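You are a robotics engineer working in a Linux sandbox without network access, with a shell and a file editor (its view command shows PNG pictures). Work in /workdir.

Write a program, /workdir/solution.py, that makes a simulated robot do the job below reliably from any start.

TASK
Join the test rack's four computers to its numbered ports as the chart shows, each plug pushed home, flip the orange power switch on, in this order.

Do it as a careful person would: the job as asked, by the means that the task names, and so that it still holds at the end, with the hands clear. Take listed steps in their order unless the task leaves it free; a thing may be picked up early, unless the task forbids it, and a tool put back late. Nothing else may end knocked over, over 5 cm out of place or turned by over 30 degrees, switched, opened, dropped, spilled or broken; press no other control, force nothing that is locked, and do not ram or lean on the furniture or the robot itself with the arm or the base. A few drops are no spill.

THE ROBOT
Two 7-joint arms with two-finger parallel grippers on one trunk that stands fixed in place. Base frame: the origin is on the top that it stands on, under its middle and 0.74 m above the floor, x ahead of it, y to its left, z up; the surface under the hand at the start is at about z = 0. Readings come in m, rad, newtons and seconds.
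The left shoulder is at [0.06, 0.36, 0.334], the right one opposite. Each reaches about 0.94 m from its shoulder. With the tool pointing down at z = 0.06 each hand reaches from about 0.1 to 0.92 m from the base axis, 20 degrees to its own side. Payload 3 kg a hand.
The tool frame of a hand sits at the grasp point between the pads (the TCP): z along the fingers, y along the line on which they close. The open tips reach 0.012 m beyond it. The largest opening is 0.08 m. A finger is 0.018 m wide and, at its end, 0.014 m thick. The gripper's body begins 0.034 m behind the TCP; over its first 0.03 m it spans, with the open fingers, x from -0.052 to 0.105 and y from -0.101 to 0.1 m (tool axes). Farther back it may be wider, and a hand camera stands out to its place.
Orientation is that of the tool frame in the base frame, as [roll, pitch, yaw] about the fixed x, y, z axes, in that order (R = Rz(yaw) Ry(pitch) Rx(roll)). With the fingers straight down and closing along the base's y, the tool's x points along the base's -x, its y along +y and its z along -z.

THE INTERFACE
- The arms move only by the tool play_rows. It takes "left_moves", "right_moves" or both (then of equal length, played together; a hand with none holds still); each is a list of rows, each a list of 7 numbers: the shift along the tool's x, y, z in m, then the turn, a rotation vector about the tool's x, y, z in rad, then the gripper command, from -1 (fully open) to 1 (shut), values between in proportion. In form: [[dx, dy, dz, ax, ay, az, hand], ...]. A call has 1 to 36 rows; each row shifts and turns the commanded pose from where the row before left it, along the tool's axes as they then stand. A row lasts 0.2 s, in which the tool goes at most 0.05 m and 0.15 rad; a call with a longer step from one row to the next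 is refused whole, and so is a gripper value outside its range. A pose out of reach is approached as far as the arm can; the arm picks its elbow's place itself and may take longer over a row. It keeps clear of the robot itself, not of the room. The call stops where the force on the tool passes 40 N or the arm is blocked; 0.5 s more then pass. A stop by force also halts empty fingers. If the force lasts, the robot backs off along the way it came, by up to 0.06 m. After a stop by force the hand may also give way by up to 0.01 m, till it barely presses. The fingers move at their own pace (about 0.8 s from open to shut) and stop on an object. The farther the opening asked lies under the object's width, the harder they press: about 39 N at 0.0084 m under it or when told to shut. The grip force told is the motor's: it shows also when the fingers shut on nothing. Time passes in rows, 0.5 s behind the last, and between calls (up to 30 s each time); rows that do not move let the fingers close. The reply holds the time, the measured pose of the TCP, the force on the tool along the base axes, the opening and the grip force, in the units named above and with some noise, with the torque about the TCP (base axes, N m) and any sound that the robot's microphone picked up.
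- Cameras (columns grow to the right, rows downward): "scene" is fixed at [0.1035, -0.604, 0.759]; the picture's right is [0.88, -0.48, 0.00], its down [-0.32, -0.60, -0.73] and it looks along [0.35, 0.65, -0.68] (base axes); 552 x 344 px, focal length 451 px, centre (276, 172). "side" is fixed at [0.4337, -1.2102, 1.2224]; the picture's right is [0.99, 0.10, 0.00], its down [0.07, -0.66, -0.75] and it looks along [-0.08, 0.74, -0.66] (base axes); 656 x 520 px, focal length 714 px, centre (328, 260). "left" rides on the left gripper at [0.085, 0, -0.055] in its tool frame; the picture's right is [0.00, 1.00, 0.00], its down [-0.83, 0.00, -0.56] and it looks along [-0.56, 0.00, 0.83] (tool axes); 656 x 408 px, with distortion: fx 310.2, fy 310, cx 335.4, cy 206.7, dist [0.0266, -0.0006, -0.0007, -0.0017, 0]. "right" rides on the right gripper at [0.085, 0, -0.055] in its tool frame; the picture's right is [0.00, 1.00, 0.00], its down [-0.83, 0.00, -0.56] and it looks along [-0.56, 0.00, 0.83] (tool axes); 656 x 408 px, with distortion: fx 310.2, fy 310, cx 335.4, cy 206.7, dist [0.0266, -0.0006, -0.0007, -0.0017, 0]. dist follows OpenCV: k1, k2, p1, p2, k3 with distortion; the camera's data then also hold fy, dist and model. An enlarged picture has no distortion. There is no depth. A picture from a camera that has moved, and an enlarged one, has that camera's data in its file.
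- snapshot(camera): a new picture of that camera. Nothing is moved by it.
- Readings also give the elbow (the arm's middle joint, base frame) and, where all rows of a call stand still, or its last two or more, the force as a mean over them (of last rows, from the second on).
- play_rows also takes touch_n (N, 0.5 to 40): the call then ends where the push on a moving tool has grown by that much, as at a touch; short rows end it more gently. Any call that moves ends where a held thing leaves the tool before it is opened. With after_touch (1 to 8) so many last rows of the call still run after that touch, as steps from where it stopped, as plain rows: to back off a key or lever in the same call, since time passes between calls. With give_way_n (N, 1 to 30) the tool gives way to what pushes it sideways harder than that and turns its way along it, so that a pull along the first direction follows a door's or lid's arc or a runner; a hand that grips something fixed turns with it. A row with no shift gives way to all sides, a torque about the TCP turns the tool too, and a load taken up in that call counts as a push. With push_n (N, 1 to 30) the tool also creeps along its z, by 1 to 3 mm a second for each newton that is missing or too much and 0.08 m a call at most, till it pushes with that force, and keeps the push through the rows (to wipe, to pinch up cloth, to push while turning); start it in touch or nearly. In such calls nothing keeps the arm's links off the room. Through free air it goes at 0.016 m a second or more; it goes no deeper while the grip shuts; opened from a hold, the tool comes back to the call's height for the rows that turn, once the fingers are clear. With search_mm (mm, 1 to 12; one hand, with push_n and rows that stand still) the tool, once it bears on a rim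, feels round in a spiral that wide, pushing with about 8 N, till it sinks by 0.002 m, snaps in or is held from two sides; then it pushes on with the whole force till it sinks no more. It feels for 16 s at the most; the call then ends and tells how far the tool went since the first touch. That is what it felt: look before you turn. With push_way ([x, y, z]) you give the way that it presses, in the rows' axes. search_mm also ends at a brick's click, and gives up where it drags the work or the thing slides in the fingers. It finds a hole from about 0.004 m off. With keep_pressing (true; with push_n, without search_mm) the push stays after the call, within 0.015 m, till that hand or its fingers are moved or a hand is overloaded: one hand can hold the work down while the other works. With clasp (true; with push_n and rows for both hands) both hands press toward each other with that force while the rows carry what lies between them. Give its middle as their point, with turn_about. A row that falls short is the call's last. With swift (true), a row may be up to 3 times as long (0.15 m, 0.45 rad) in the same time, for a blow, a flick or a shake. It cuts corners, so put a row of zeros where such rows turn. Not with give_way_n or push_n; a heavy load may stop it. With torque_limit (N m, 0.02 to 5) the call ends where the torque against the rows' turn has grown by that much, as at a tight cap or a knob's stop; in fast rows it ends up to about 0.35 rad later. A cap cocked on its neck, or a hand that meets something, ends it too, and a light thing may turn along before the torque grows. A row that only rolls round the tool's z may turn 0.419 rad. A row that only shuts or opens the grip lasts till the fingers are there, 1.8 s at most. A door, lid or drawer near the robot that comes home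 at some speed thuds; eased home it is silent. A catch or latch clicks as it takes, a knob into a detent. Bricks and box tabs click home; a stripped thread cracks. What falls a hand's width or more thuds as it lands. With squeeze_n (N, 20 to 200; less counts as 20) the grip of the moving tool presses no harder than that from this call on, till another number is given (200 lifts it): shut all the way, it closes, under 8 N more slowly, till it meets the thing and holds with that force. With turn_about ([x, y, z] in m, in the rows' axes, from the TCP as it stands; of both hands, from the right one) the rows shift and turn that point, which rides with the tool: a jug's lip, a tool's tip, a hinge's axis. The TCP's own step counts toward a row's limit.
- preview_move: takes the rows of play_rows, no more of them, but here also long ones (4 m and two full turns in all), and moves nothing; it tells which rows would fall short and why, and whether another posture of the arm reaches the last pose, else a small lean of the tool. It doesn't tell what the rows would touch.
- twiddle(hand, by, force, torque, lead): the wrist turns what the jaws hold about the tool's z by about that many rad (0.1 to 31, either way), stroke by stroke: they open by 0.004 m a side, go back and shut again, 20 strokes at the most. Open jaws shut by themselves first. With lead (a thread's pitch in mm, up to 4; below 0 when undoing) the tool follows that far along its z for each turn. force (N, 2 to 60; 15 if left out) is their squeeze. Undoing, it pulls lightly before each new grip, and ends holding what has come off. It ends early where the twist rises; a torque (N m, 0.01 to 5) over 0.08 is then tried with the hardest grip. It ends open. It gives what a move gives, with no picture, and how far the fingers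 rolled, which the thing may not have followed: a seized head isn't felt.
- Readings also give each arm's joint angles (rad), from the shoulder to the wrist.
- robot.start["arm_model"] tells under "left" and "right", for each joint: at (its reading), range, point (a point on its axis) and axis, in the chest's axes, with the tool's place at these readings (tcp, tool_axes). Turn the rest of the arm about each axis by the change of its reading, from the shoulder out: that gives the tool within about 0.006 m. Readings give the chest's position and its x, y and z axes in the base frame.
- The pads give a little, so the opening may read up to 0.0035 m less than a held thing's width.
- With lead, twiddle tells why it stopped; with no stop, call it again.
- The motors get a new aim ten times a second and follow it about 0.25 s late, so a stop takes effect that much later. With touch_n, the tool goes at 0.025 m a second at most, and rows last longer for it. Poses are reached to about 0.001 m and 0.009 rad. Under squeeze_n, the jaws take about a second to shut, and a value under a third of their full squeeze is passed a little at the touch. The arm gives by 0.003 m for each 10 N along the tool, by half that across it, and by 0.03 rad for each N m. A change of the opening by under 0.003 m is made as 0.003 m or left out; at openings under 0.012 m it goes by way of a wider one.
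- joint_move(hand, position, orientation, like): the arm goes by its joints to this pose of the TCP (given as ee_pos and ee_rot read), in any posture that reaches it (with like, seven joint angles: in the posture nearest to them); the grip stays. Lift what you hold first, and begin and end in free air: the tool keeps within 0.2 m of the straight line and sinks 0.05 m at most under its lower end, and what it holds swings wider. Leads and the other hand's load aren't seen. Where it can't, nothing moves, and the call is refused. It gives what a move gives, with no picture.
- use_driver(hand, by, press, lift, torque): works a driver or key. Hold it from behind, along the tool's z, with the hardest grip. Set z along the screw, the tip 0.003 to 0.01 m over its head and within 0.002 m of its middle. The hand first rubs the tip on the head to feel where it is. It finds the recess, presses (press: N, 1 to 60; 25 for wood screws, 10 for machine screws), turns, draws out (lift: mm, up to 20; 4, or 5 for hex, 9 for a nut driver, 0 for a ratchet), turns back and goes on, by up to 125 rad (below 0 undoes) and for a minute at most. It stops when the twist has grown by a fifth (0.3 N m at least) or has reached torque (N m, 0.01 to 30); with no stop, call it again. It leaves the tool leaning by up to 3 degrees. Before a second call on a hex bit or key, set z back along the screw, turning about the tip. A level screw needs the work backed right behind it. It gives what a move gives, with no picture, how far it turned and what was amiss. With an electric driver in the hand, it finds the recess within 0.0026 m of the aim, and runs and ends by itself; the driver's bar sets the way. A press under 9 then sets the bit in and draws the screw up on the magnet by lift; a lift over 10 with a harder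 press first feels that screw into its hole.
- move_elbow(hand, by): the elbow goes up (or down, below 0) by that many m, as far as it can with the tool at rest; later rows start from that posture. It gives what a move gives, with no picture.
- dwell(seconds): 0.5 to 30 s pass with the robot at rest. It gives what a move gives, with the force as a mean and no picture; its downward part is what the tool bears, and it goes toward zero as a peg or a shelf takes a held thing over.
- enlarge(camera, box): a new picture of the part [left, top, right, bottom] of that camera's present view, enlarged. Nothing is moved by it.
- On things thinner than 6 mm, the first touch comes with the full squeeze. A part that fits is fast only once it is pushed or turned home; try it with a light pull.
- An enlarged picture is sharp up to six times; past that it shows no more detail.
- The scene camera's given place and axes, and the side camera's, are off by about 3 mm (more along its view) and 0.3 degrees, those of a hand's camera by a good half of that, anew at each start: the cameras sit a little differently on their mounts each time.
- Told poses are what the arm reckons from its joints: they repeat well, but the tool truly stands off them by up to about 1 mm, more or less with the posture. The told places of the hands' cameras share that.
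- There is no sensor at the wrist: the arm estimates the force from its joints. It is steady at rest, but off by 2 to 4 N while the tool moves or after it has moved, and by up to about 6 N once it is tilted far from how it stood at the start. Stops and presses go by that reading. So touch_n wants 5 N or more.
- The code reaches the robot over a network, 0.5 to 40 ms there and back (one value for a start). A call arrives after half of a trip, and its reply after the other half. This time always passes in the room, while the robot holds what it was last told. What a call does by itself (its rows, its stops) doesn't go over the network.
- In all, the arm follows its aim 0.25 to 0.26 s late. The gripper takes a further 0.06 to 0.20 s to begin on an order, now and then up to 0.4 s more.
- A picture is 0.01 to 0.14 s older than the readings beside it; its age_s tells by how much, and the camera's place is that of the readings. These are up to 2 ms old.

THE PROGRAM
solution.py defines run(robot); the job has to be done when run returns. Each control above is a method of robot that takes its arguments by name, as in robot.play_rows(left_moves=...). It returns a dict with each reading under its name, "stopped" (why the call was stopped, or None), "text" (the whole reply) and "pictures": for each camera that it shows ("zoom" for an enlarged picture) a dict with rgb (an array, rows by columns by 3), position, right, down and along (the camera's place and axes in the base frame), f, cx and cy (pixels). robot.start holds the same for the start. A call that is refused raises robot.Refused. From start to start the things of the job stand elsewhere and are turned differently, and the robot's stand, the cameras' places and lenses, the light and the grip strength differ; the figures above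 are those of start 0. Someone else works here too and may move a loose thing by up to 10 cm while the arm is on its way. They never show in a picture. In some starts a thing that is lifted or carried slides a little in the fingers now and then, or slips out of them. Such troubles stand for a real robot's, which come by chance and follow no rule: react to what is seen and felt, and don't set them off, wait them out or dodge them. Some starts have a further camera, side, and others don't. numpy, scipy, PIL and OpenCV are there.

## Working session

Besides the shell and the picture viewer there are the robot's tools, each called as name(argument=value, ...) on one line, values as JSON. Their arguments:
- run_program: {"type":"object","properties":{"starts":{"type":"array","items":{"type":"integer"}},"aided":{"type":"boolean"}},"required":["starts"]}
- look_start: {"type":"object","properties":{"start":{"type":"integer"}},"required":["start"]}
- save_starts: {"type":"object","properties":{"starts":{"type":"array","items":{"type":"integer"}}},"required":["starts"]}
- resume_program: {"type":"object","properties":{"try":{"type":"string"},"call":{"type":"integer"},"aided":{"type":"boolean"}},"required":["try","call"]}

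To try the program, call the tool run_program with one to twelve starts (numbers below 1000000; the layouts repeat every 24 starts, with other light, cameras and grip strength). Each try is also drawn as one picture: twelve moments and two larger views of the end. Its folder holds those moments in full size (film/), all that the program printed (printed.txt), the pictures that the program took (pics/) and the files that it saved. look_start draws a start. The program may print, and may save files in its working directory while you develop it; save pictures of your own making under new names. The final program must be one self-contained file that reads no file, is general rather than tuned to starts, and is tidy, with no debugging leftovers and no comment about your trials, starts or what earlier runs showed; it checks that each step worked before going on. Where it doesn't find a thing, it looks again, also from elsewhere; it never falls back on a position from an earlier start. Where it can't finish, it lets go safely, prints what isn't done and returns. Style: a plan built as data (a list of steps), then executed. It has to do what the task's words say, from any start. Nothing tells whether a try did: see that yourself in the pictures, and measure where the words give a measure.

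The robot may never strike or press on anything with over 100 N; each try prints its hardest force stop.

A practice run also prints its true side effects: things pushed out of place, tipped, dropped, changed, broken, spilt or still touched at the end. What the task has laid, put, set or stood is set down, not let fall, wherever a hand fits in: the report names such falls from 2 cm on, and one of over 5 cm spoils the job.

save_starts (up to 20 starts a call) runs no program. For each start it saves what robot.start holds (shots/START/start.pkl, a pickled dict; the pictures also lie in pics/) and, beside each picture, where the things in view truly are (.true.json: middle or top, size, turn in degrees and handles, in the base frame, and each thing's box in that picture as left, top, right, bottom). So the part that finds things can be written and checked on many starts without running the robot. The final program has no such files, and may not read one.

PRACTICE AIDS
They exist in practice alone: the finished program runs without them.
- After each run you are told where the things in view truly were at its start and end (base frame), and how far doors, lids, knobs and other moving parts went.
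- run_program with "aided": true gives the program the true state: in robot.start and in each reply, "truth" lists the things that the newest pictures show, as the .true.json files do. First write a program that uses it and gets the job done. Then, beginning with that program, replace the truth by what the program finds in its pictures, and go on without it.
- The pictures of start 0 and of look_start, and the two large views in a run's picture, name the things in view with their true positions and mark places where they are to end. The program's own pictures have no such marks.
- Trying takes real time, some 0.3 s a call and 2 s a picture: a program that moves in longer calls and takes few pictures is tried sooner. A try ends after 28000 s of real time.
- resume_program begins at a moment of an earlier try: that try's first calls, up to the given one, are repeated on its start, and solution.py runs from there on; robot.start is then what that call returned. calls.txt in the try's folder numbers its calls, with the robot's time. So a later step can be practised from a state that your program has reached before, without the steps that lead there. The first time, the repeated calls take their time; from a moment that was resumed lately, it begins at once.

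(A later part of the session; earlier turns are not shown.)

```bash
cd /workdir; python3 -c "
import pickle,numpy as np,json,glob
from PIL import Image
for cam in ['side']:
  ims=[]
  for s in range(12,24):
    d=pickle.load(open(f'shots/{s}/start.pkl','rb'))
    ims.append(d['pictures'][cam]['rgb'])
  M=np.vstack([np.hstack(ims[i*3:i*3+3]) for i in range(4)])
  Image.fromarray(M).save(f'tmp/m_{cam}2.png')
for s in range(24):
  d=pickle.load(open(f'shots/{s}/start.pkl','rb'))
  print(s,d['left_ee_pos'],d['right_ee_pos'],d['chest position'],d['arm_model']['left']['point'][0],d['pictures']['scene']['position'])
  T={}
  for f in glob.glob(f'shots/{s}/pics/*.true.json'):
    for t in json.load(open(f))['things']:
      T[(t['name'],tuple(t['centre']))]=t
  for k,t in sorted(T.items()):
    if 'lead' in k[0]: continue
    print('    ',t['name'],t['centre'],t.get('yaw'),t.get('tilt'),t.get('axis',''), t.get('size') if 'plug' in k[0] and t['size']!=[0.014,0.012,0.047] else '')
" > tmp/truths.txt; cat tmp/truths.txt
```

```text
0 [0.5511, 0.2936, 0.3945] [0.5389, -0.2101, 0.3496] [0.0, -0.0002, 0.3338] [0.06, 0.36, 0.0] [ 0.1035 -0.604   0.759 ]
     air station hood [0.325, -0.32, 0.032] -90.0 0  
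     blue plug [0.297, -0.027, 0.006] -22.0 90  
     blue plug [0.338, -0.044, 0.006] -22.0 90  
     green plug [0.184, -0.013, 0.006] -9.0 90  
     green plug [0.227, -0.021, 0.006] -9.0 90  
     orange power switch [0.436, -0.021, 0.089] None None [1.0, 0.0, 0.0] 
     patch chart [0.644, -0.033, 0.187] -91.0 0  
     red plug [0.197, 0.14, 0.006] 176.0 90  
     red plug [0.24, 0.135, 0.006] 179.0 90  
     scrap tray [0.44, -0.412, 0.011] -90.0 0  
     yellow plug [0.336, 0.154, 0.006] -146.0 90  
     yellow plug [0.37, 0.183, 0.006] -150.0 90  
1 [0.6173, 0.3263, 0.4012] [0.6124, -0.1538, 0.3487] [-0.0001, -0.0, 0.334] [0.06, 0.36, 0.0] [ 0.1816 -0.6361  0.7779]
     blue plug [0.33, -0.057, 0.006] -24.0 90  
     blue plug [0.371, -0.074, 0.006] -24.0 90  
     green plug [0.196, -0.084, 0.006] 11.0 90  
     green plug [0.239, -0.073, 0.006] 10.0 90  
     orange power switch [0.436, -0.021, 0.089] None None [1.0, 0.0, 0.0] 
     patch chart [0.641, 0.123, 0.187] -90.0 0  
     red plug [0.23, 0.134, 0.006] -162.0 90  
     red plug [0.272, 0.148, 0.006] -162.0 90  
     yellow plug [0.316, 0.148, 0.006] 161.0 90  
     yellow plug [0.358, 0.134, 0.006] 161.0 90  
2 [0.5908, 0.3279, 0.4403] [0.6318, -0.1512, 0.3713] [-0.0002, 0.0001, 0.3339] [0.06, 0.36, 0.0] [-0.0569 -0.2975  0.9333]
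     blue plug [0.337, 0.062, 0.006] 1.0 90  
     blue plug [0.381, 0.063, 0.006] 1.0 90  
     green plug [0.19, -0.04, 0.006] 1.0 90  
     green plug [0.234, -0.04, 0.006] 1.0 90  
     orange power switch [0.436, -0.021, 0.089] None None [1.0, 0.0, 0.0] 
     patch chart [0.619, 0.062, 0.187] -90.0 0  
     red plug [0.199, 0.169, 0.006] 151.0 90  
     red plug [0.237, 0.148, 0.006] 151.0 90  
     yellow plug [0.307, 0.147, 0.006] 154.0 90  
     yellow plug [0.346, 0.128, 0.006] 154.0 90  
3 [0.4918, 0.3262, 0.3532] [0.5574, -0.1413, 0.4072] [-0.0, -0.0001, 0.3338] [0.06, 0.36, 0.0] [ 0.1605 -0.7757  0.3619]
     blue plug [0.282, 0.054, 0.006] -10.0 90  
     blue plug [0.325, 0.046, 0.006] -10.0 90  
     green plug [0.279, -0.087, 0.006] -2.0 90  
     green plug [0.322, -0.089, 0.006] -3.0 90  
     orange power switch [0.436, -0.021, 0.089] None None [1.0, 0.0, 0.0] 
     patch chart [0.618, -0.032, 0.187] -91.0 0  
     red plug [0.168, 0.098, 0.006] 159.0 90  
     red plug [0.21, 0.083, 0.006] 159.0 90  
     yellow plug [0.317, 0.194, 0.006] 154.0 90  
     yellow plug [0.356, 0.175, 0.006] 154.0 90  
4 [0.444, 0.2765, 0.341] [0.509, -0.1842, 0.4123] [0.0, -0.0, 0.3339] [0.06, 0.36, 0.0] [ 0.2053 -0.6309  0.7167]
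     air station hood [0.325, -0.32, 0.032] -90.0 0  
     blue plug [0.287, 0.009, 0.006] -3.0 90  
     blue plug [0.331, 0.007, 0.006] -3.0 90  
     green plug [0.34, -0.097, 0.006] -5.0 90  
     green plug [0.384, -0.101, 0.006] -5.0 90  
     orange power switch [0.436, -0.021, 0.089] None None [1.0, 0.0, 0.0] 
     patch chart [0.616, 0.089, 0.187] -89.0 0  
     red plug [0.217, 0.134, 0.006] 159.0 90  
     red plug [0.258, 0.118, 0.006] 159.0 90  
     yellow plug [0.335, 0.141, 0.006] 174.0 90  
     yellow plug [0.379, 0.136, 0.006] 174.0 90  
5 [0.3861, 0.3483, 0.3876] [0.5366, -0.0949, 0.3602] [0.0, 0.0001, 0.334] [0.06, 0.36, 0.0] [ 0.1008 -0.5657  0.6414]
     air station base [0.325, -0.27, 0.024] -90.0 0  
     air station hood [0.325, -0.27, 0.032] -90.0 0  
     blue plug [0.309, 0.127, 0.006] -6.0 90  
     blue plug [0.353, 0.123, 0.006] -6.0 90  
     green plug [0.177, 0.046, 0.006] 8.0 90  
     green plug [0.22, 0.052, 0.006] 8.0 90  
     orange power switch [0.436, 0.029, 0.089] None None [1.0, 0.0, 0.0] 
     patch chart [0.635, 0.086, 0.187] -94.0 0  
     red plug [0.219, 0.16, 0.006] 164.0 90  
     red plug [0.261, 0.148, 0.006] 164.0 90  
     yellow plug [0.308, 0.224, 0.006] 158.0 90  
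     yellow plug [0.349, 0.208, 0.006] 158.0 90  
6 [0.4765, 0.1957, 0.4467] [0.5149, -0.1972, 0.3834] [0.0001, -0.0002, 0.334] [0.06, 0.36, 0.0] [ 0.4889 -0.5711  0.759 ]
     air station hood [0.325, -0.37, 0.032] -90.0 0  
     blue plug [0.286, -0.065, 0.006] 13.0 90  
     blue plug [0.329, -0.056, 0.006] 13.0 90  
     green plug [0.197, -0.124, 0.006] 21.0 90  
     green plug [0.238, -0.108, 0.006] 21.0 90  
     orange power switch [0.436, -0.071, 0.089] None None [1.0, 0.0, 0.0] 
     patch chart [0.607, -0.003, 0.187] -92.0 0  
     red plug [0.175, 0.017, 0.006] -154.0 90  
     red plug [0.214, 0.037, 0.006] -154.0 90  
     yellow plug [0.34, 0.05, 0.006] 162.0 90  
     yellow plug [0.382, 0.037, 0.006] 162.0 90  
7 [0.5872, 0.2806, 0.3906] [0.5031, -0.1791, 0.3881] [0.0, -0.0001, 0.3338] [0.06, 0.36, 0.0] [ 0.0794 -0.7342  0.36  ]
     air station base [0.325, -0.32, 0.024] -90.0 0  
     air station hood [0.325, -0.32, 0.032] -90.0 0  
     blue plug [0.292, -0.048, 0.006] 3.0 90  
     blue plug [0.336, -0.046, 0.006] 2.0 90  
     green plug [0.222, 0.031, 0.006] 10.0 90  
     green plug [0.265, 0.039, 0.006] 10.0 90  
     orange power switch [0.436, -0.021, 0.089] None None [1.0, 0.0, 0.0] 
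     patch chart [0.639, 0.106, 0.187] -90.0 0  
     red plug [0.248, 0.209, 0.006] 170.0 90  
     red plug [0.291, 0.201, 0.006] 170.0 90  
     yellow plug [0.27, 0.105, 0.006] 166.0 90  
     yellow plug [0.313, 0.094, 0.006] 166.0 90  
8 [0.4299, 0.3516, 0.4106] [0.6172, -0.1039, 0.4358] [0.0001, -0.0, 0.3342] [0.06, 0.36, 0.0] [ 0.1906 -0.7432  0.3788]
     blue plug [0.335, 0.153, 0.006] 23.0 90  
     blue plug [0.375, 0.17, 0.006] 23.0 90  
     green plug [0.176, 0.068, 0.006] 20.0 90  
     green plug [0.217, 0.083, 0.006] 20.0 90  
     orange power switch [0.436, 0.029, 0.089] None None [1.0, 0.0, 0.0] 
     patch chart [0.651, 0.055, 0.187] -89.0 0  
     red plug [0.241, 0.233, 0.006] -177.0 90  
     red plug [0.285, 0.235, 0.006] -177.0 90  
     yellow plug [0.329, 0.24, 0.006] 173.0 90  
     yellow plug [0.373, 0.235, 0.006] 173.0 90  
9 [0.528, 0.2252, 0.4285] [0.5777, -0.3279, 0.3493] [0.0, 0.0, 0.3342] [0.06, 0.36, 0.0] [ 0.1098 -0.7044  0.7819]
     air station hood [0.325, -0.37, 0.032] -90.0 0  
     blue plug [0.323, -0.151, 0.006] 28.0 90  
     blue plug [0.362, -0.13, 0.006] 28.0 90  
     green plug [0.205, -0.07, 0.006] 13.0 90  
     green plug [0.248, -0.06, 0.006] 13.0 90  
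     orange power switch [0.436, -0.071, 0.089] None None [1.0, 0.0, 0.0] 
     patch chart [0.619, 0.119, 0.187] -90.0 0  
     red plug [0.203, 0.059, 0.006] 161.0 90  
     red plug [0.245, 0.045, 0.006] 161.0 90  
     scrap tray [0.44, -0.462, 0.011] -90.0 0  
     yellow plug [0.311, 0.078, 0.006] 159.0 90  
     yellow plug [0.352, 0.062, 0.006] 159.0 90  
10 [0.5766, 0.3237, 0.4178] [0.619, -0.158, 0.3852] [0.0, -0.0, 0.3341] [0.06, 0.36, 0.0] [ 0.1396 -0.7475  0.4769]
     blue plug [0.309, -0.074, 0.006] -3.0 90  
     blue plug [0.353, -0.077, 0.006] -3.0 90  
     green plug [0.2, -0.027, 0.006] -29.0 90  
     green plug [0.239, -0.048, 0.006] -29.0 90  
     orange power switch [0.436, -0.021, 0.089] None None [1.0, 0.0, 0.0] 
     patch chart [0.625, 0.008, 0.187] -91.0 0  
     red plug [0.22, 0.1, 0.006] 158.0 90  
     red plug [0.261, 0.083, 0.006] 157.0 90  
     yellow plug [0.333, 0.107, 0.006] 164.0 90  
     yellow plug [0.375, 0.094, 0.006] 164.0 90  
11 [0.6263, 0.2996, 0.3884] [0.5211, -0.185, 0.4481] [0.0001, -0.0, 0.3341] [0.06, 0.36, 0.0] [ 0.1149 -0.6772  0.6751]
     blue plug [0.334, 0.05, 0.006] -20.0 87  
     blue plug [0.378, 0.017, 0.006] -16.0 90  
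     green plug [0.194, 0.07, 0.006] 30.0 90  
     green plug [0.233, 0.09, 0.006] 29.0 90  
     orange power switch [0.436, -0.021, 0.089] None None [1.0, 0.0, 0.0] 
     patch chart [0.642, 0.023, 0.187] -92.0 0  
     red plug [0.219, 0.19, 0.006] 156.0 90  
     red plug [0.26, 0.162, 0.006] 156.0 90  
     yellow plug [0.318, 0.158, 0.006] -173.0 88  
     yellow plug [0.361, 0.16, 0.006] -175.0 90  
12 [0.4986, 0.4681, 0.4013] [0.5927, 0.0447, 0.372] [0.0, 0.0001, 0.3339] [0.06, 0.36, 0.0] [ 0.1451 -0.5974  0.5463]
     blue plug [0.32, -0.01, 0.006] 24.0 90  
     blue plug [0.36, 0.008, 0.006] 24.0 90  
     green plug [0.228, 0.179, 0.006] -33.0 90  
     green plug [0.265, 0.155, 0.006] -33.0 90  
     orange power switch [0.436, 0.079, 0.089] None None [1.0, 0.0, 0.0] 
     patch chart [0.636, 0.205, 0.187] -88.0 0  
     red plug [0.241, 0.305, 0.006] -179.0 90  
     red plug [0.285, 0.306, 0.006] -179.0 90  
     yellow plug [0.285, 0.224, 0.006] 160.0 90  
     yellow plug [0.327, 0.209, 0.006] 160.0 90  
13 [0.5899, 0.3044, 0.375] [0.5257, -0.1934, 0.4392] [-0.0001, 0.0001, 0.334] [0.06, 0.36, 0.0] [ 0.1504 -0.7757  0.4278]
     blue plug [0.316, 0.06, 0.006] -21.0 90  
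     blue plug [0.359, 0.035, 0.006] -15.0 90  
     green plug [0.215, 0.018, 0.006] 14.0 90  
     green plug [0.259, 0.033, 0.007] 18.0 87  
     orange power switch [0.436, -0.021, 0.089] None None [1.0, 0.0, 0.0] 
     patch chart [0.636, 0.088, 0.187] -93.0 0  
     red plug [0.213, 0.111, 0.006] -172.0 90  
     red plug [0.257, 0.118, 0.006] -172.0 90  
     yellow plug [0.323, 0.15, 0.006] -156.0 90  
     yellow plug [0.363, 0.167, 0.006] -156.0 90  
14 [0.6292, 0.3052, 0.439] [0.5305, -0.2189, 0.4436] [-0.0001, -0.0001, 0.3341] [0.06, 0.36, 0.0] [ 0.144  -0.6494  0.8055]
     blue plug [0.31, -0.008, 0.006] -1.0 90  
     blue plug [0.354, -0.01, 0.006] -2.0 90  
     green plug [0.183, -0.012, 0.006] -15.0 90  
     green plug [0.225, -0.024, 0.006] -16.0 90  
     orange power switch [0.436, -0.071, 0.089] None None [1.0, 0.0, 0.0] 
     patch chart [0.627, -0.085, 0.187] -97.0 0  
     red plug [0.198, 0.09, 0.006] 173.0 90  
     red plug [0.241, 0.084, 0.006] 173.0 90  
     yellow plug [0.347, 0.139, 0.006] 179.0 90  
     yellow plug [0.391, 0.138, 0.006] 179.0 90  
15 [0.5893, 0.189, 0.3886] [0.6098, -0.311, 0.4052] [0.0002, 0.0003, 0.334] [0.06, 0.36, 0.0] [ 0.1307 -0.8699  0.5022]
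     blue plug [0.323, -0.031, 0.006] 23.0 90  
     blue plug [0.363, -0.014, 0.006] 23.0 90  
     green plug [0.24, -0.11, 0.006] -19.0 90  
     green plug [0.281, -0.124, 0.006] -19.0 90  
     orange power switch [0.436, -0.071, 0.089] None None [1.0, 0.0, 0.0] 
     patch chart [0.601, 0.106, 0.187] -88.0 0  
     red plug [0.184, 0.041, 0.006] 168.0 90  
     red plug [0.228, 0.041, 0.006] 171.0 90  
     yellow plug [0.331, 0.162, 0.006] -154.0 90  
     yellow plug [0.375, 0.164, 0.006] -151.0 90  
16 [0.5389, 0.3559, 0.369] [0.4996, -0.1575, 0.4219] [-0.0001, 0.0001, 0.3339] [0.06, 0.36, 0.0] [ 0.0709 -0.5635  0.7236]
     blue plug [0.342, -0.08, 0.006] 0.0 90  
     blue plug [0.386, -0.08, 0.006] 0.0 90  
     green plug [0.218, -0.026, 0.006] 4.0 90  
     green plug [0.262, -0.023, 0.006] 4.0 90  
     orange power switch [0.436, -0.021, 0.089] None None [1.0, 0.0, 0.0] 
     patch chart [0.624, 0.059, 0.187] -96.0 0  
     red plug [0.186, 0.154, 0.006] 176.0 90  
     red plug [0.23, 0.152, 0.006] 176.0 90  
     yellow plug [0.281, 0.113, 0.006] 168.0 90  
     yellow plug [0.324, 0.104, 0.006] 168.0 90  
17 [0.5062, 0.2166, 0.423] [0.5014, -0.2154, 0.3884] [-0.0, -0.0002, 0.3339] [0.06, 0.36, 0.0] [ 0.0644 -0.6217  0.7939]
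     air station hood [0.275, -0.37, 0.032] -90.0 0  
     blue plug [0.276, -0.057, 0.006] -20.0 90  
     blue plug [0.318, -0.066, 0.006] -21.0 90  
     green plug [0.156, -0.081, 0.006] 14.0 90  
     green plug [0.192, -0.094, 0.006] 18.0 89  
     orange power switch [0.386, -0.071, 0.089] None None [1.0, 0.0, 0.0] 
     patch chart [0.559, -0.089, 0.187] -90.0 0  
     red plug [0.181, 0.033, 0.006] -143.0 90  
     red plug [0.216, 0.059, 0.006] -144.0 90  
     yellow plug [0.265, 0.087, 0.006] -173.0 90  
     yellow plug [0.308, 0.092, 0.006] -174.0 90  
18 [0.4611, 0.4066, 0.4461] [0.4855, -0.0011, 0.4297] [-0.0001, 0.0, 0.334] [0.06, 0.36, 0.0] [ 0.0679 -0.5568  0.5474]
     blue plug [0.29, 0.031, 0.006] 29.0 90  
     blue plug [0.328, 0.053, 0.006] 29.0 90  
     green plug [0.18, 0.056, 0.006] 32.0 90  
     green plug [0.217, 0.08, 0.006] 32.0 90  
     orange power switch [0.436, 0.079, 0.089] None None [1.0, 0.0, 0.0] 
     patch chart [0.645, 0.145, 0.187] -92.0 0  
     red plug [0.233, 0.295, 0.006] -163.0 90  
     red plug [0.276, 0.307, 0.006] -164.0 90  
     yellow plug [0.24, 0.184, 0.006] -161.0 90  
     yellow plug [0.282, 0.199, 0.006] -161.0 90  
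19 [0.4938, 0.2137, 0.3495] [0.5318, -0.2899, 0.3516] [-0.0001, 0.0, 0.3341] [0.06, 0.36, 0.0] [ 0.0835 -0.5869  0.8448]
     air station hood [0.325, -0.37, 0.032] -90.0 0  
     blue plug [0.338, -0.171, 0.006] -3.0 90  
     blue plug [0.382, -0.173, 0.006] -3.0 90  
     green plug [0.207, -0.018, 0.006] 36.0 90  
     green plug [0.243, 0.008, 0.006] 36.0 90  
     orange power switch [0.436, -0.071, 0.089] None None [1.0, 0.0, 0.0] 
     patch chart [0.635, -0.095, 0.187] -87.0 0  
     red plug [0.213, 0.123, 0.006] -170.0 90  
     red plug [0.257, 0.13, 0.006] -170.0 90  
     scrap tray [0.44, -0.462, 0.011] -90.0 0  
     yellow plug [0.312, 0.042, 0.006] -143.0 90  
     yellow plug [0.347, 0.069, 0.006] -143.0 90  
20 [0.6153, 0.1927, 0.3796] [0.6344, -0.2878, 0.4086] [0.0, 0.0, 0.3341] [0.06, 0.36, 0.0] [ 0.1243 -0.7808  0.6843]
     blue plug [0.321, 0.027, 0.006] -29.0 90  
     blue plug [0.359, 0.005, 0.006] -28.0 90  
     green plug [0.22, -0.065, 0.006] 38.0 89  
     green plug [0.249, -0.056, 0.006] 41.0 88  
     orange power switch [0.436, -0.071, 0.089] None None [1.0, 0.0, 0.0] 
     patch chart [0.633, -0.039, 0.187] -88.0 0  
     red plug [0.183, 0.027, 0.006] -165.0 90  
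     red plug [0.225, 0.038, 0.006] -165.0 90  
     yellow plug [0.317, 0.116, 0.006] -170.0 90  
     yellow plug [0.361, 0.124, 0.006] -170.0 90  
21 [0.572, 0.2274, 0.4064] [0.5612, -0.2911, 0.4324] [0.0001, 0.0002, 0.334] [0.06, 0.36, 0.0] [-0.006  -0.6692  0.7668]
     blue plug [0.302, -0.063, 0.006] -3.0 90  
     blue plug [0.344, -0.07, 0.006] -2.0 90  
     green plug [0.219, -0.072, 0.006] 14.0 90  
     green plug [0.255, -0.066, 0.006] 13.0 90  
     orange power switch [0.436, -0.071, 0.089] None None [1.0, 0.0, 0.0] 
     patch chart [0.617, 0.075, 0.187] -90.0 0  
     red plug [0.202, 0.143, 0.006] 149.0 90  
     red plug [0.239, 0.12, 0.006] 149.0 90  
     yellow plug [0.278, 0.048, 0.006] -161.0 90  
     yellow plug [0.319, 0.062, 0.006] -161.0 90  
22 [0.487, 0.3144, 0.3959] [0.5338, -0.2068, 0.3699] [0.0, -0.0, 0.334] [0.06, 0.36, 0.0] [ 0.127  -0.7806  0.3622]
     air station hood [0.325, -0.32, 0.032] -90.0 0  
     blue plug [0.337, 0.059, 0.006] -2.0 90  
     blue plug [0.381, 0.057, 0.006] -3.0 90  
     green plug [0.231, 0.061, 0.006] 21.0 90  
     green plug [0.269, 0.075, 0.006] 15.0 90  
     orange power switch [0.436, -0.021, 0.089] None None [1.0, 0.0, 0.0] 
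     patch chart [0.635, 0.131, 0.187] -92.0 0  
     red plug [0.185, 0.156, 0.006] -179.0 90  
     red plug [0.229, 0.157, 0.006] -179.0 90  
     scrap tray [0.44, -0.412, 0.011] -90.0 0  
     yellow plug [0.334, 0.174, 0.006] 157.0 90  
     yellow plug [0.374, 0.157, 0.006] 157.0 90  
23 [0.4667, 0.2991, 0.4433] [0.6111, -0.2058, 0.3853] [0.0003, 0.0, 0.3341] [0.06, 0.36, 0.0] [ 0.0747 -0.6842  0.6629]
     blue plug [0.326, -0.043, 0.006] 16.0 90  
     blue plug [0.369, -0.033, 0.006] 14.0 90  
     green plug [0.23, 0.023, 0.006] -35.0 90  
     green plug [0.266, -0.003, 0.006] -35.0 90  
     orange power switch [0.436, -0.021, 0.089] None None [1.0, 0.0, 0.0] 
     patch chart [0.612, 0.045, 0.187] -91.0 0  
     red plug [0.247, 0.181, 0.006] -157.0 90  
     red plug [0.287, 0.198, 0.006] -157.0 90  
     yellow plug [0.261, 0.108, 0.006] 159.0 90  
     yellow plug [0.302, 0.092, 0.006] 159.0 90  
```

View /workdir/tmp/m_side2.png

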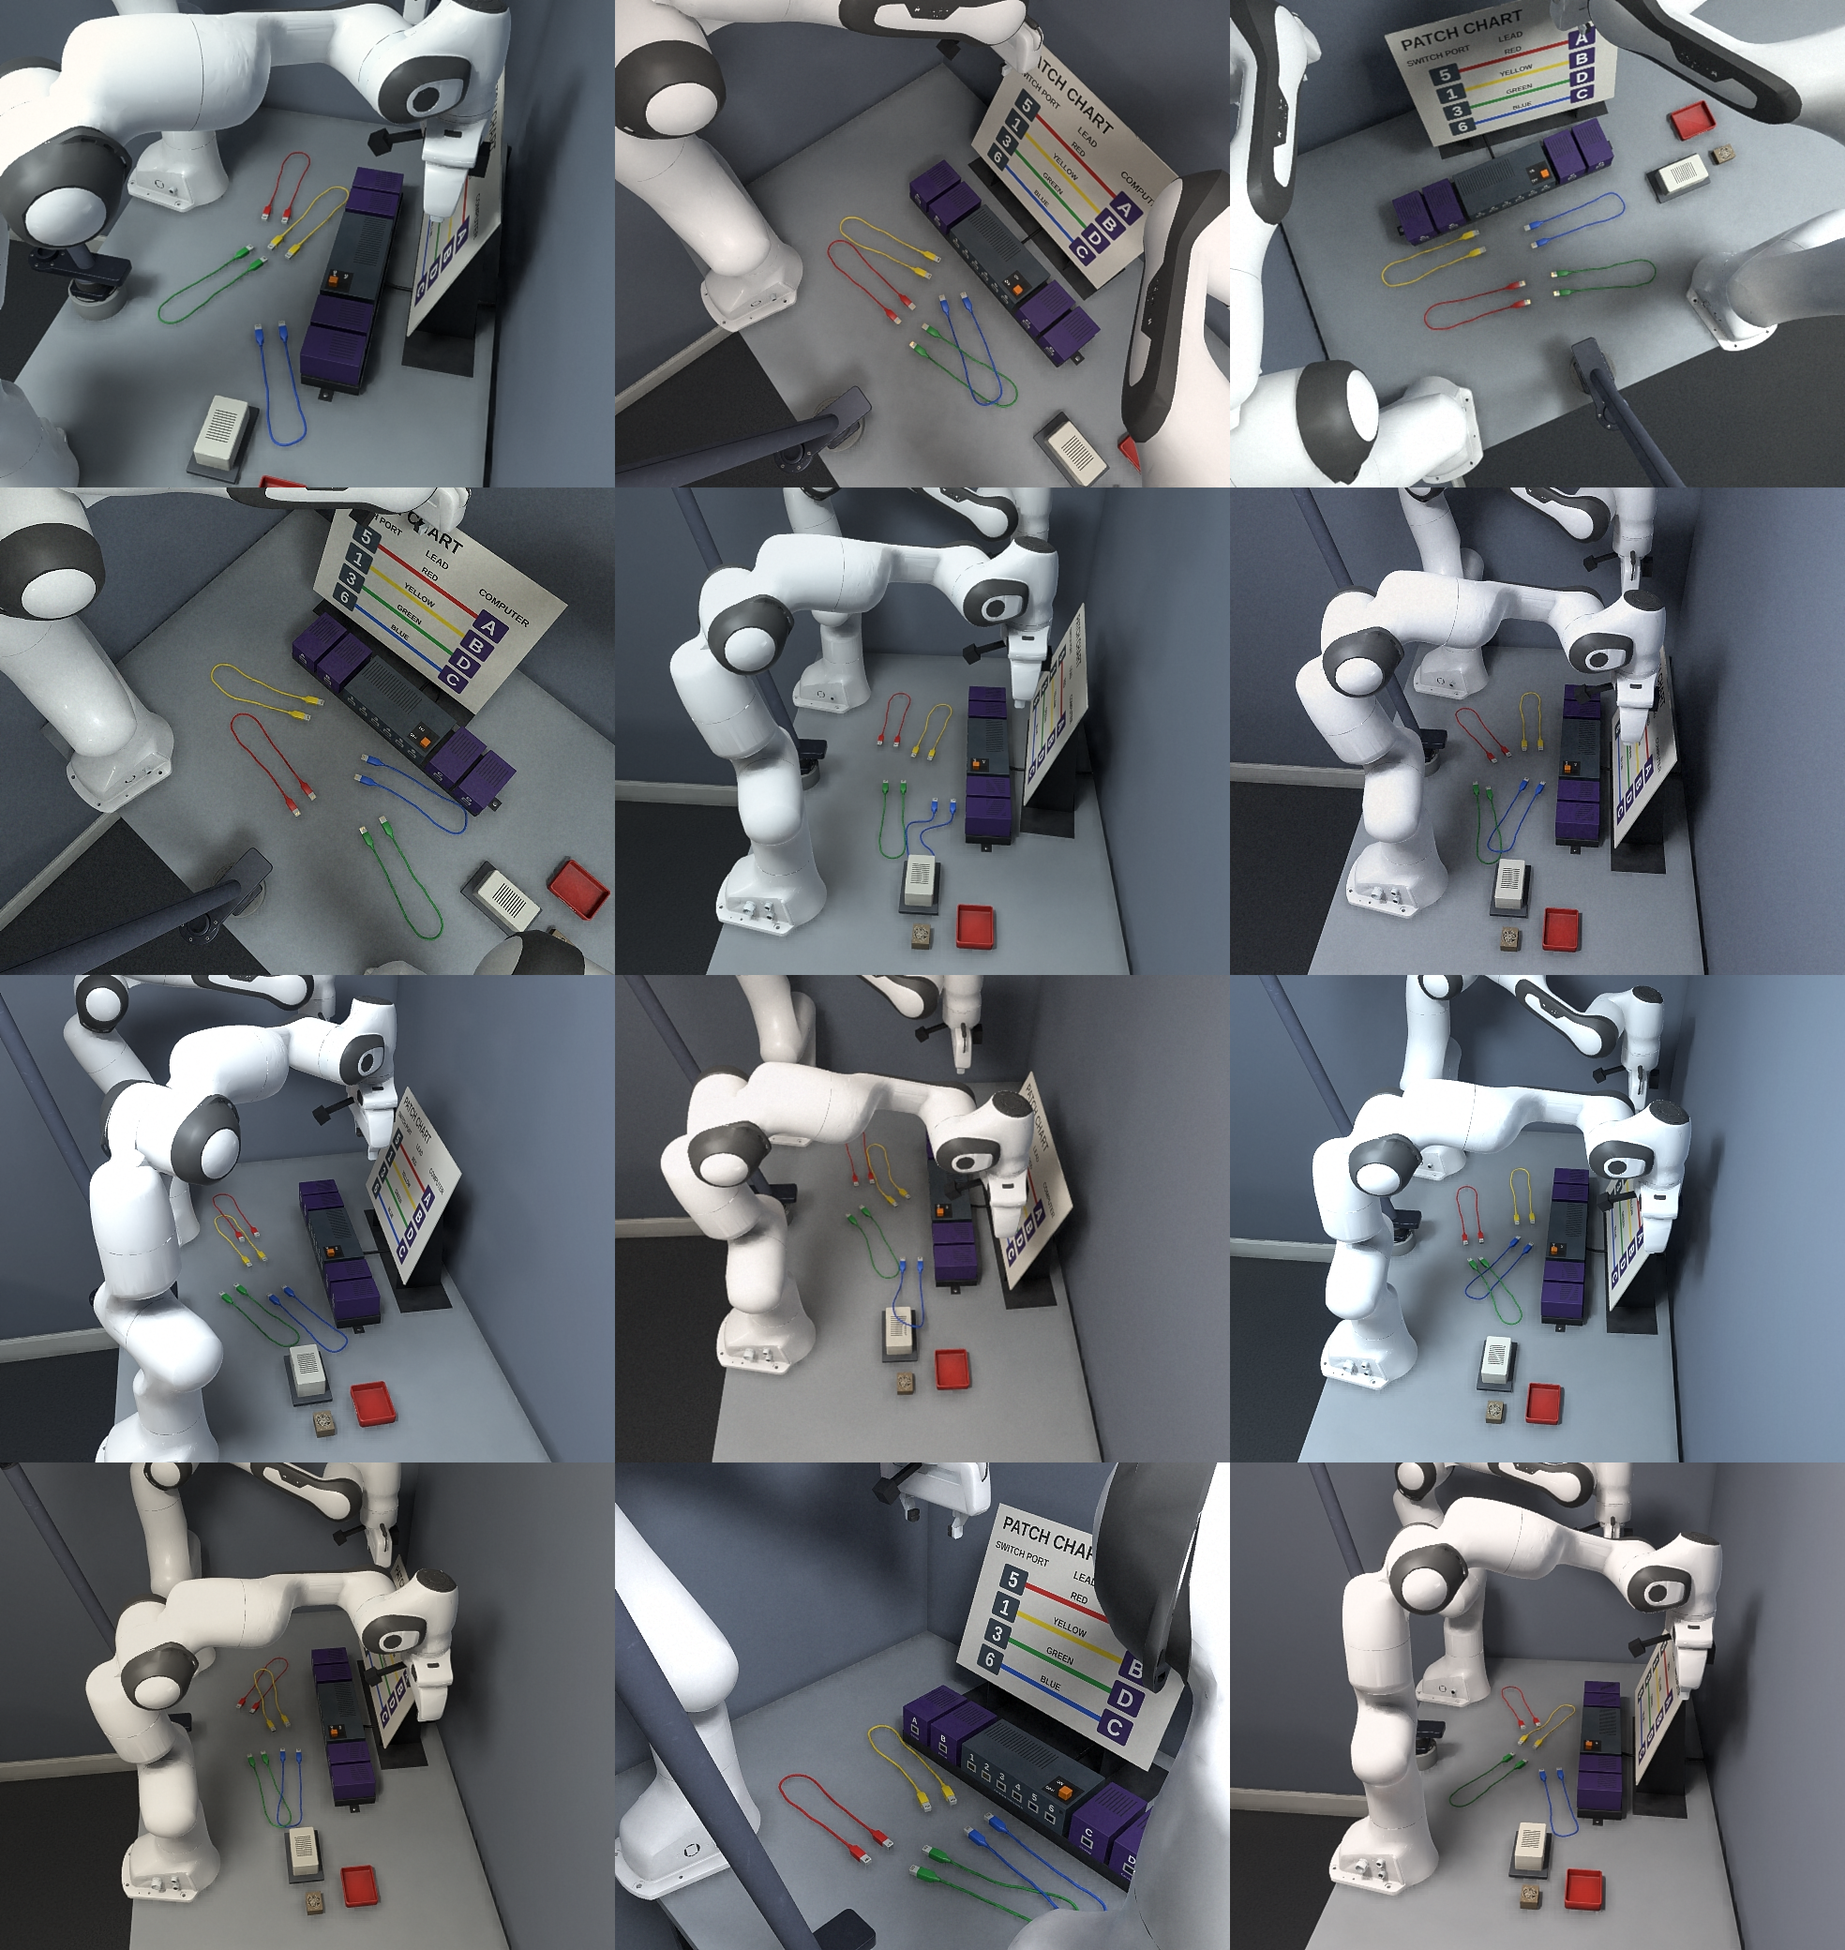

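```bash
mkdir -p /workdir/dev; cd /workdir/dev; cat > lib0.py <<'EOF'
import numpy as np, pickle, time
from scipy.spatial.transform import Rotation as Rot

def tool_R(heading, tilt=0.0, roll=0.0):
    """fingers down; -x of the tool along heading; fingers lean forward by tilt"""
    base = np.array([[-1.,0,0],[0,1,0],[0,0,-1]])
    return Rot.from_euler('z', heading).as_matrix() @ Rot.from_euler('x', roll).as_matrix() @ Rot.from_euler('y', -tilt).as_matrix() @ base

class Arm:
    def __init__(s, rig, side):
        s.rig, s.side, s.grip = rig, side, -1.0
    @property
    def p(s): return np.array(s.rig.last[s.side+'_ee_pos'])
    @property
    def R(s): return Rot.from_euler('xyz', s.rig.last[s.side+'_ee_rot']).as_matrix()
    @property
    def F(s): return np.array(s.rig.last[s.side+'_contact_force'])
    @property
    def w(s): return s.rig.last[s.side+'_width']
    def rows(s, way, step=0.04, turn=0.13, grip=None):
        p, R = s.p, s.R
        if grip is not None: s.grip = grip
        out = []
        for q, Q in way:
            q = np.array(q, float); Q = R if Q is None else Q
            rv = Rot.from_matrix(R.T @ Q).as_rotvec()
            n = max(1, int(np.ceil(max(np.linalg.norm(q-p)/step, np.linalg.norm(rv)/turn))))
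            d = (q-p)/n; dR = Rot.from_rotvec(rv/n).as_matrix()
            for i in range(n):
                out.append([*map(float, R.T@d), *map(float, rv/n), float(s.grip)])
                R = R @ dR
            p = q
        return out
    def play(s, rows, **kw):
        for i in range(0, len(rows), 36):
            r = s.rig.call('play_rows', **{s.side+'_moves': rows[i:i+36]}, **kw)
            if r['stopped']: break
        return r
    def go(s, p, R=None, step=0.04, turn=0.13, grip=None, **kw):
        r = s.play(s.rows([(p, R)], step, turn, grip), **kw)
        e = Rot.from_matrix((s.R if R is None else R) @ s.R.T).as_rotvec()
        print(s.side, 'go', np.round(p,4), 'err mm', np.round((s.p-p)*1000,1), 'rot', np.round(e,3), 'F', s.F, 'w', s.w, r['stopped'], 't', r['time'])
        return r

class Rig:
    def __init__(s, robot):
        s.robot, s.last, s.n = robot, dict(robot.start), 0
        s.L, s.Rr = Arm(s,'left'), Arm(s,'right')
    def call(s, name, **kw):
        r = getattr(s.robot, name)(**kw)
        s.last.update(r)
        return r
    def snap(s, cam, tag=None):
        r = s.call('snapshot', camera=cam); p = r['pictures'][cam]
        s.keep(p, tag or cam); return p
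    def zoom(s, cam, box, tag=None):
        r = s.call('enlarge', camera=cam, box=[int(b) for b in box]); p = r['pictures']['zoom']
        s.keep(p, tag or 'zoom'); return p
    def keep(s, p, tag):
        d = {k:v for k,v in s.last.items() if k not in('pictures',)}
        pickle.dump({'pic':p,'state':d}, open(f'k{s.n:03d}_{tag}.pkl','wb')); s.n+=1
EOF
cat > e1.py <<'EOF'
def run(robot):
    g = Rig(robot); L, R = g.L, g.Rr
    L.go([0.38,0.45,0.42], tool_R(0))
    r=R.go([0.40,-0.15,0.40], tool_R(0))
    print(r['text']); print(r.keys(), r.get('pictures',{}).keys())
    R.go([0.22,0.05,0.33], tool_R(0)); r=g.call('snapshot',camera='right'); print(r['text'], r['pictures'].keys())
    R.go([0.30,0.05,0.25], tool_R(0,0.5)); g.snap('right')
    R.go([0.33,0.05,0.09], tool_R(0,0.3)); g.snap('right')
    p=g.zoom('right',[230,200,430,325]); print({k:(v if k!='rgb' else v.shape) for k,v in p.items()})
    R.go([0.36,0.0,0.07], tool_R(0,0.25)); g.snap('right')
    g.zoom('right',[230,240,430,365])
    R.go([0.30,0.0,0.1], tool_R(0,0.0))
    R.go([0.297,-0.03,0.06], tool_R(np.radians(68),0.0)); g.snap('right')
    g.zoom('right',[260,150,420,250])
    R.go([0.297,-0.03,0.25], tool_R(0,0.0)); g.snap('scene'); g.snap('side')
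EOF
cat lib0.py e1.py > ../solution.py
```

```text
(no output)
```

run_program(starts=[0], aided=true)

```text
start 0: the program ran to its end; ended at 16 s after 19 calls; force stops 0; side effects: none; picture: runs/003_start0/film.png
truly, at the start (base frame, m): red patch lead middle [0.223, 0.264, 0.003]; red plug middle [0.197, 0.14, 0.006], turned 176.0 degrees; red plug middle [0.24, 0.135, 0.006], turned 179.0 degrees; yellow patch lead middle [0.282, 0.273, 0.004]; yellow plug middle [0.336, 0.154, 0.006], turned -146.0 degrees; yellow plug middle [0.37, 0.183, 0.006], turned -150.0 degrees; green patch lead middle [0.185, -0.142, 0.003]; green plug middle [0.184, -0.013, 0.006], turned -9.0 degrees; green plug middle [0.227, -0.021, 0.006], turned -9.0 degrees; blue patch lead middle [0.27, -0.153, 0.003]; blue plug middle [0.297, -0.027, 0.006], turned -22.0 degrees; blue plug middle [0.338, -0.044, 0.006], turned -22.0 degrees; orange power switch middle [0.436, -0.021, 0.089], slid to 0.0 (shut 0.0, open 0.016); patch chart middle [0.644, -0.033, 0.187], turned -91.0 degrees; air station hood middle [0.325, -0.32, 0.032], turned -90.0 degrees; scrap tray middle [0.44, -0.412, 0.011], turned -90.0 degrees
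truly, at the end (base frame, m): red patch lead middle [0.223, 0.264, 0.003]; red plug middle [0.197, 0.14, 0.006], turned 176.0 degrees; red plug middle [0.24, 0.135, 0.006], turned 179.0 degrees; yellow patch lead middle [0.282, 0.273, 0.004]; yellow plug middle [0.336, 0.154, 0.006], turned -146.0 degrees; yellow plug middle [0.37, 0.183, 0.006], turned -150.0 degrees; green patch lead middle [0.185, -0.142, 0.003]; green plug middle [0.184, -0.013, 0.006], turned -9.0 degrees; green plug middle [0.227, -0.021, 0.006], turned -9.0 degrees; blue patch lead middle [0.27, -0.153, 0.003]; blue plug middle [0.297, -0.027, 0.006], turned -22.0 degrees; blue plug middle [0.338, -0.044, 0.006], turned -22.0 degrees; orange power switch middle [0.436, -0.021, 0.089], slid to 0.0 (shut 0.0, open 0.016); patch chart middle [0.644, -0.033, 0.187], turned -91.0 degrees; air station hood middle [0.325, -0.32, 0.032], turned -90.0 degrees; air station base middle [0.325, -0.32, 0.024], turned -90.0 degrees
truly, parts that move: orange power switch slides from 0 (shut) to 16 (open) mm: 0 at the start, 0 to 0 on the way, 0 at the end
[0.38 0.45 0.42] err mm [ 0.1 -0.5 -0.6] rot [-0.001 -0.    -0.002] F [ 0.8  0.7 -0.2] w 0.08 None t 2.5
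right go [ 0.4  -0.15  0.4 ] err mm [-0.2 -0.1  0.1] rot [ 0.002  0.003 -0.001] F [ 3.  -1.9 -0.9] w 0.08 None t 3.9
time: 3.9
left_ee_pos: [0.3802, 0.4494, 0.4193]
left_ee_rot: [3.141, 0.0, -3.14]
left_contact_force: [0.9, 1.1, 0.3]
left_torque: [-0.2, -0.05, -0.05]
left_width: 0.08
left_grasp_force: 0.1
left_joint angles: [-0.056, -0.738, -0.168, 2.505, -0.113, 1.37, -0.155]
left_elbow: [-0.0931, 0.365, 0.6229]
right_ee_pos: [0.3998, -0.1501, 0.4001]
right_ee_rot: [-3.14, 0.003, -3.141]
right_contact_force: [3.0, -1.9, -0.9]
right_torque: [0.28, 0.21, -0.08]
right_width: 0.08
right_grasp_force: 0.1
right_joint angles: [0.302, -0.513, 0.215, 2.395, 0.108, 1.251, 0.456]
right_elbow: [-0.026, -0.368, 0.6489]
right joints allow a turn about the tool's z of: [2.269, -5.236]
chest position: [0.0, -0.0002, 0.3338]
chest axes: [[1.0, 0.0, 0.0], [0.0, 1.0, 0.0], [0.0, 0.0, 1.0]]
dict_keys(['stopped', 'text', 'time', 'left_ee_pos', 'left_ee_rot', 'left_contact_force', 'left_torque', 'left_width', 'left_grasp_force', 'left_joint angles', 'left_elbow', 'right_ee_pos', 'right_ee_rot', 'right_contact_force', 'right_torque', 'right_width', 'right_grasp_force', 'right_joint angles', 'right_elbow', "right joints allow a turn about the tool's z of", 'chest position', 'chest axes', 'truth', 'pictures']) dict_keys([])
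right go [0.22 0.05 0.33] err mm [-1.   0.2  0.4] rot [ 0. -0.  0.] F [ 1.4 -2.2  0.3] w 0.08 None t 5.9
taken dict_keys(['right'])
right go [0.3  0.05 0.25] err mm [0.3 0.7 0.7] rot [-0.005 -0.003  0.001] F [-0.1 -3.6  2.2] w 0.08 None t 7.4
right go [0.33 0.05 0.09] err mm [ 0.3 -0.4 -1. ] rot [ 0.002  0.    -0.001] F [-0.1 -2.1  1.3] w 0.08 None t 9.0
{'position': array([0.2309, 0.0496, 0.116 ]), 'right': array([-0.0014,  1.    , -0.0017]), 'down': array([0.6244, 0.0023, 0.7811]), 'along': array([ 0.7811,  0.    , -0.6244]), 'f': 1020.7, 'cx': 345.1, 'cy': 22.7, 'age_s': 0.022, 'rgb': (412, 656, 3)}
right go [0.36 0.   0.07] err mm [ 0.1 -1.   0.9] rot [ 0.002 -0.002  0.002] F [ 0.6 -1.5  1.6] w 0.08 None t 10.0
right go [0.3 0.  0.1] err mm [-0.1  0.4 -0.4] rot [0.002 0.007 0.002] F [ 2.  -1.3  0.3] w 0.08 None t 11.0
right go [ 0.297 -0.03   0.06 ] err mm [-0.1  0.3 -0.1] rot [-0.002 -0.011 -0.009] F [-0.4  0.3  0.9] w 0.08 None t 13.6
right go [ 0.297 -0.03   0.25 ] err mm [-1.5 -0.3 -0.1] rot [0.002 0.011 0.006] F [ 0.1 -2.4 -1.7] w 0.08 None t 16.2
```

```bash
cd /workdir; ls -R runs/003_start0 | head -80; cat runs/003_start0/calls.txt
```

```text
runs/003_start0:
calls.txt
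film
film.png
k000_right.pkl
k001_right.pkl
k002_zoom.pkl
k003_right.pkl
k004_zoom.pkl
k005_right.pkl
k006_zoom.pkl
k007_scene.pkl
k008_side.pkl
pics
printed.txt
solution.py

runs/003_start0/film:
00_0s.png
01_0s.png
02_6s.png
03_6s.png
04_11s.png
05_11s.png
06_16s.png
07_16s.png
08_16s.png
09_16s.png
10_16s.png
11_16s.png

runs/003_start0/pics:
000_left.json
000_left.png
000_right.json
000_right.png
000_scene.json
000_scene.png
000_side.json
000_side.png
005_right.json
005_right.png
007_right.json
007_right.png
009_right.json
009_right.png
010_zoom.json
010_zoom.png
012_right.json
012_right.png
013_zoom.json
013_zoom.png
017_right.json
017_right.png
018_zoom.json
018_zoom.png
021_scene.json
021_scene.png
022_side.json
022_side.png
1 2.5 s play_rows
2 3.9 s play_rows
3 5.9 s play_rows
4 6.0 s snapshot
5 7.4 s play_rows
6 7.4 s snapshot
7 9.0 s play_rows
8 9.1 s snapshot
9 9.1 s enlarge
10 10.0 s play_rows
11 10.1 s snapshot
12 10.1 s enlarge
13 11.0 s play_rows
14 13.6 s play_rows
15 13.6 s snapshot
16 13.6 s enlarge
17 16.2 s play_rows
18 16.2 s snapshot
19 16.2 s snapshot
```

```bash
cd /workdir; cat > dev/mont.py <<'EOF'
import sys, numpy as np
from PIL import Image, ImageDraw
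out, cols, *fs = sys.argv[1:]
cols=int(cols)
ims=[Image.open(f).convert('RGB') for f in fs]
w=max(i.width for i in ims); h=max(i.height for i in ims)
rows=(len(ims)+cols-1)//cols
M=Image.new('RGB',(w*cols,h*rows))
for k,(i,f) in enumerate(zip(ims,fs)):
    ImageDraw.Draw(i).text((3,3),f.split('/')[-1],fill=(255,255,0))
    M.paste(i,((k%cols)*w,(k//cols)*h))
M.save(out)
EOF
cd runs/003_start0/pics; python3 /workdir/dev/mont.py /workdir/tmp/a.png 2 005_right.png 007_right.png 009_right.png 010_zoom.png 012_right.png 013_zoom.png 017_right.png 018_zoom.png
```

```text
(no output)
```

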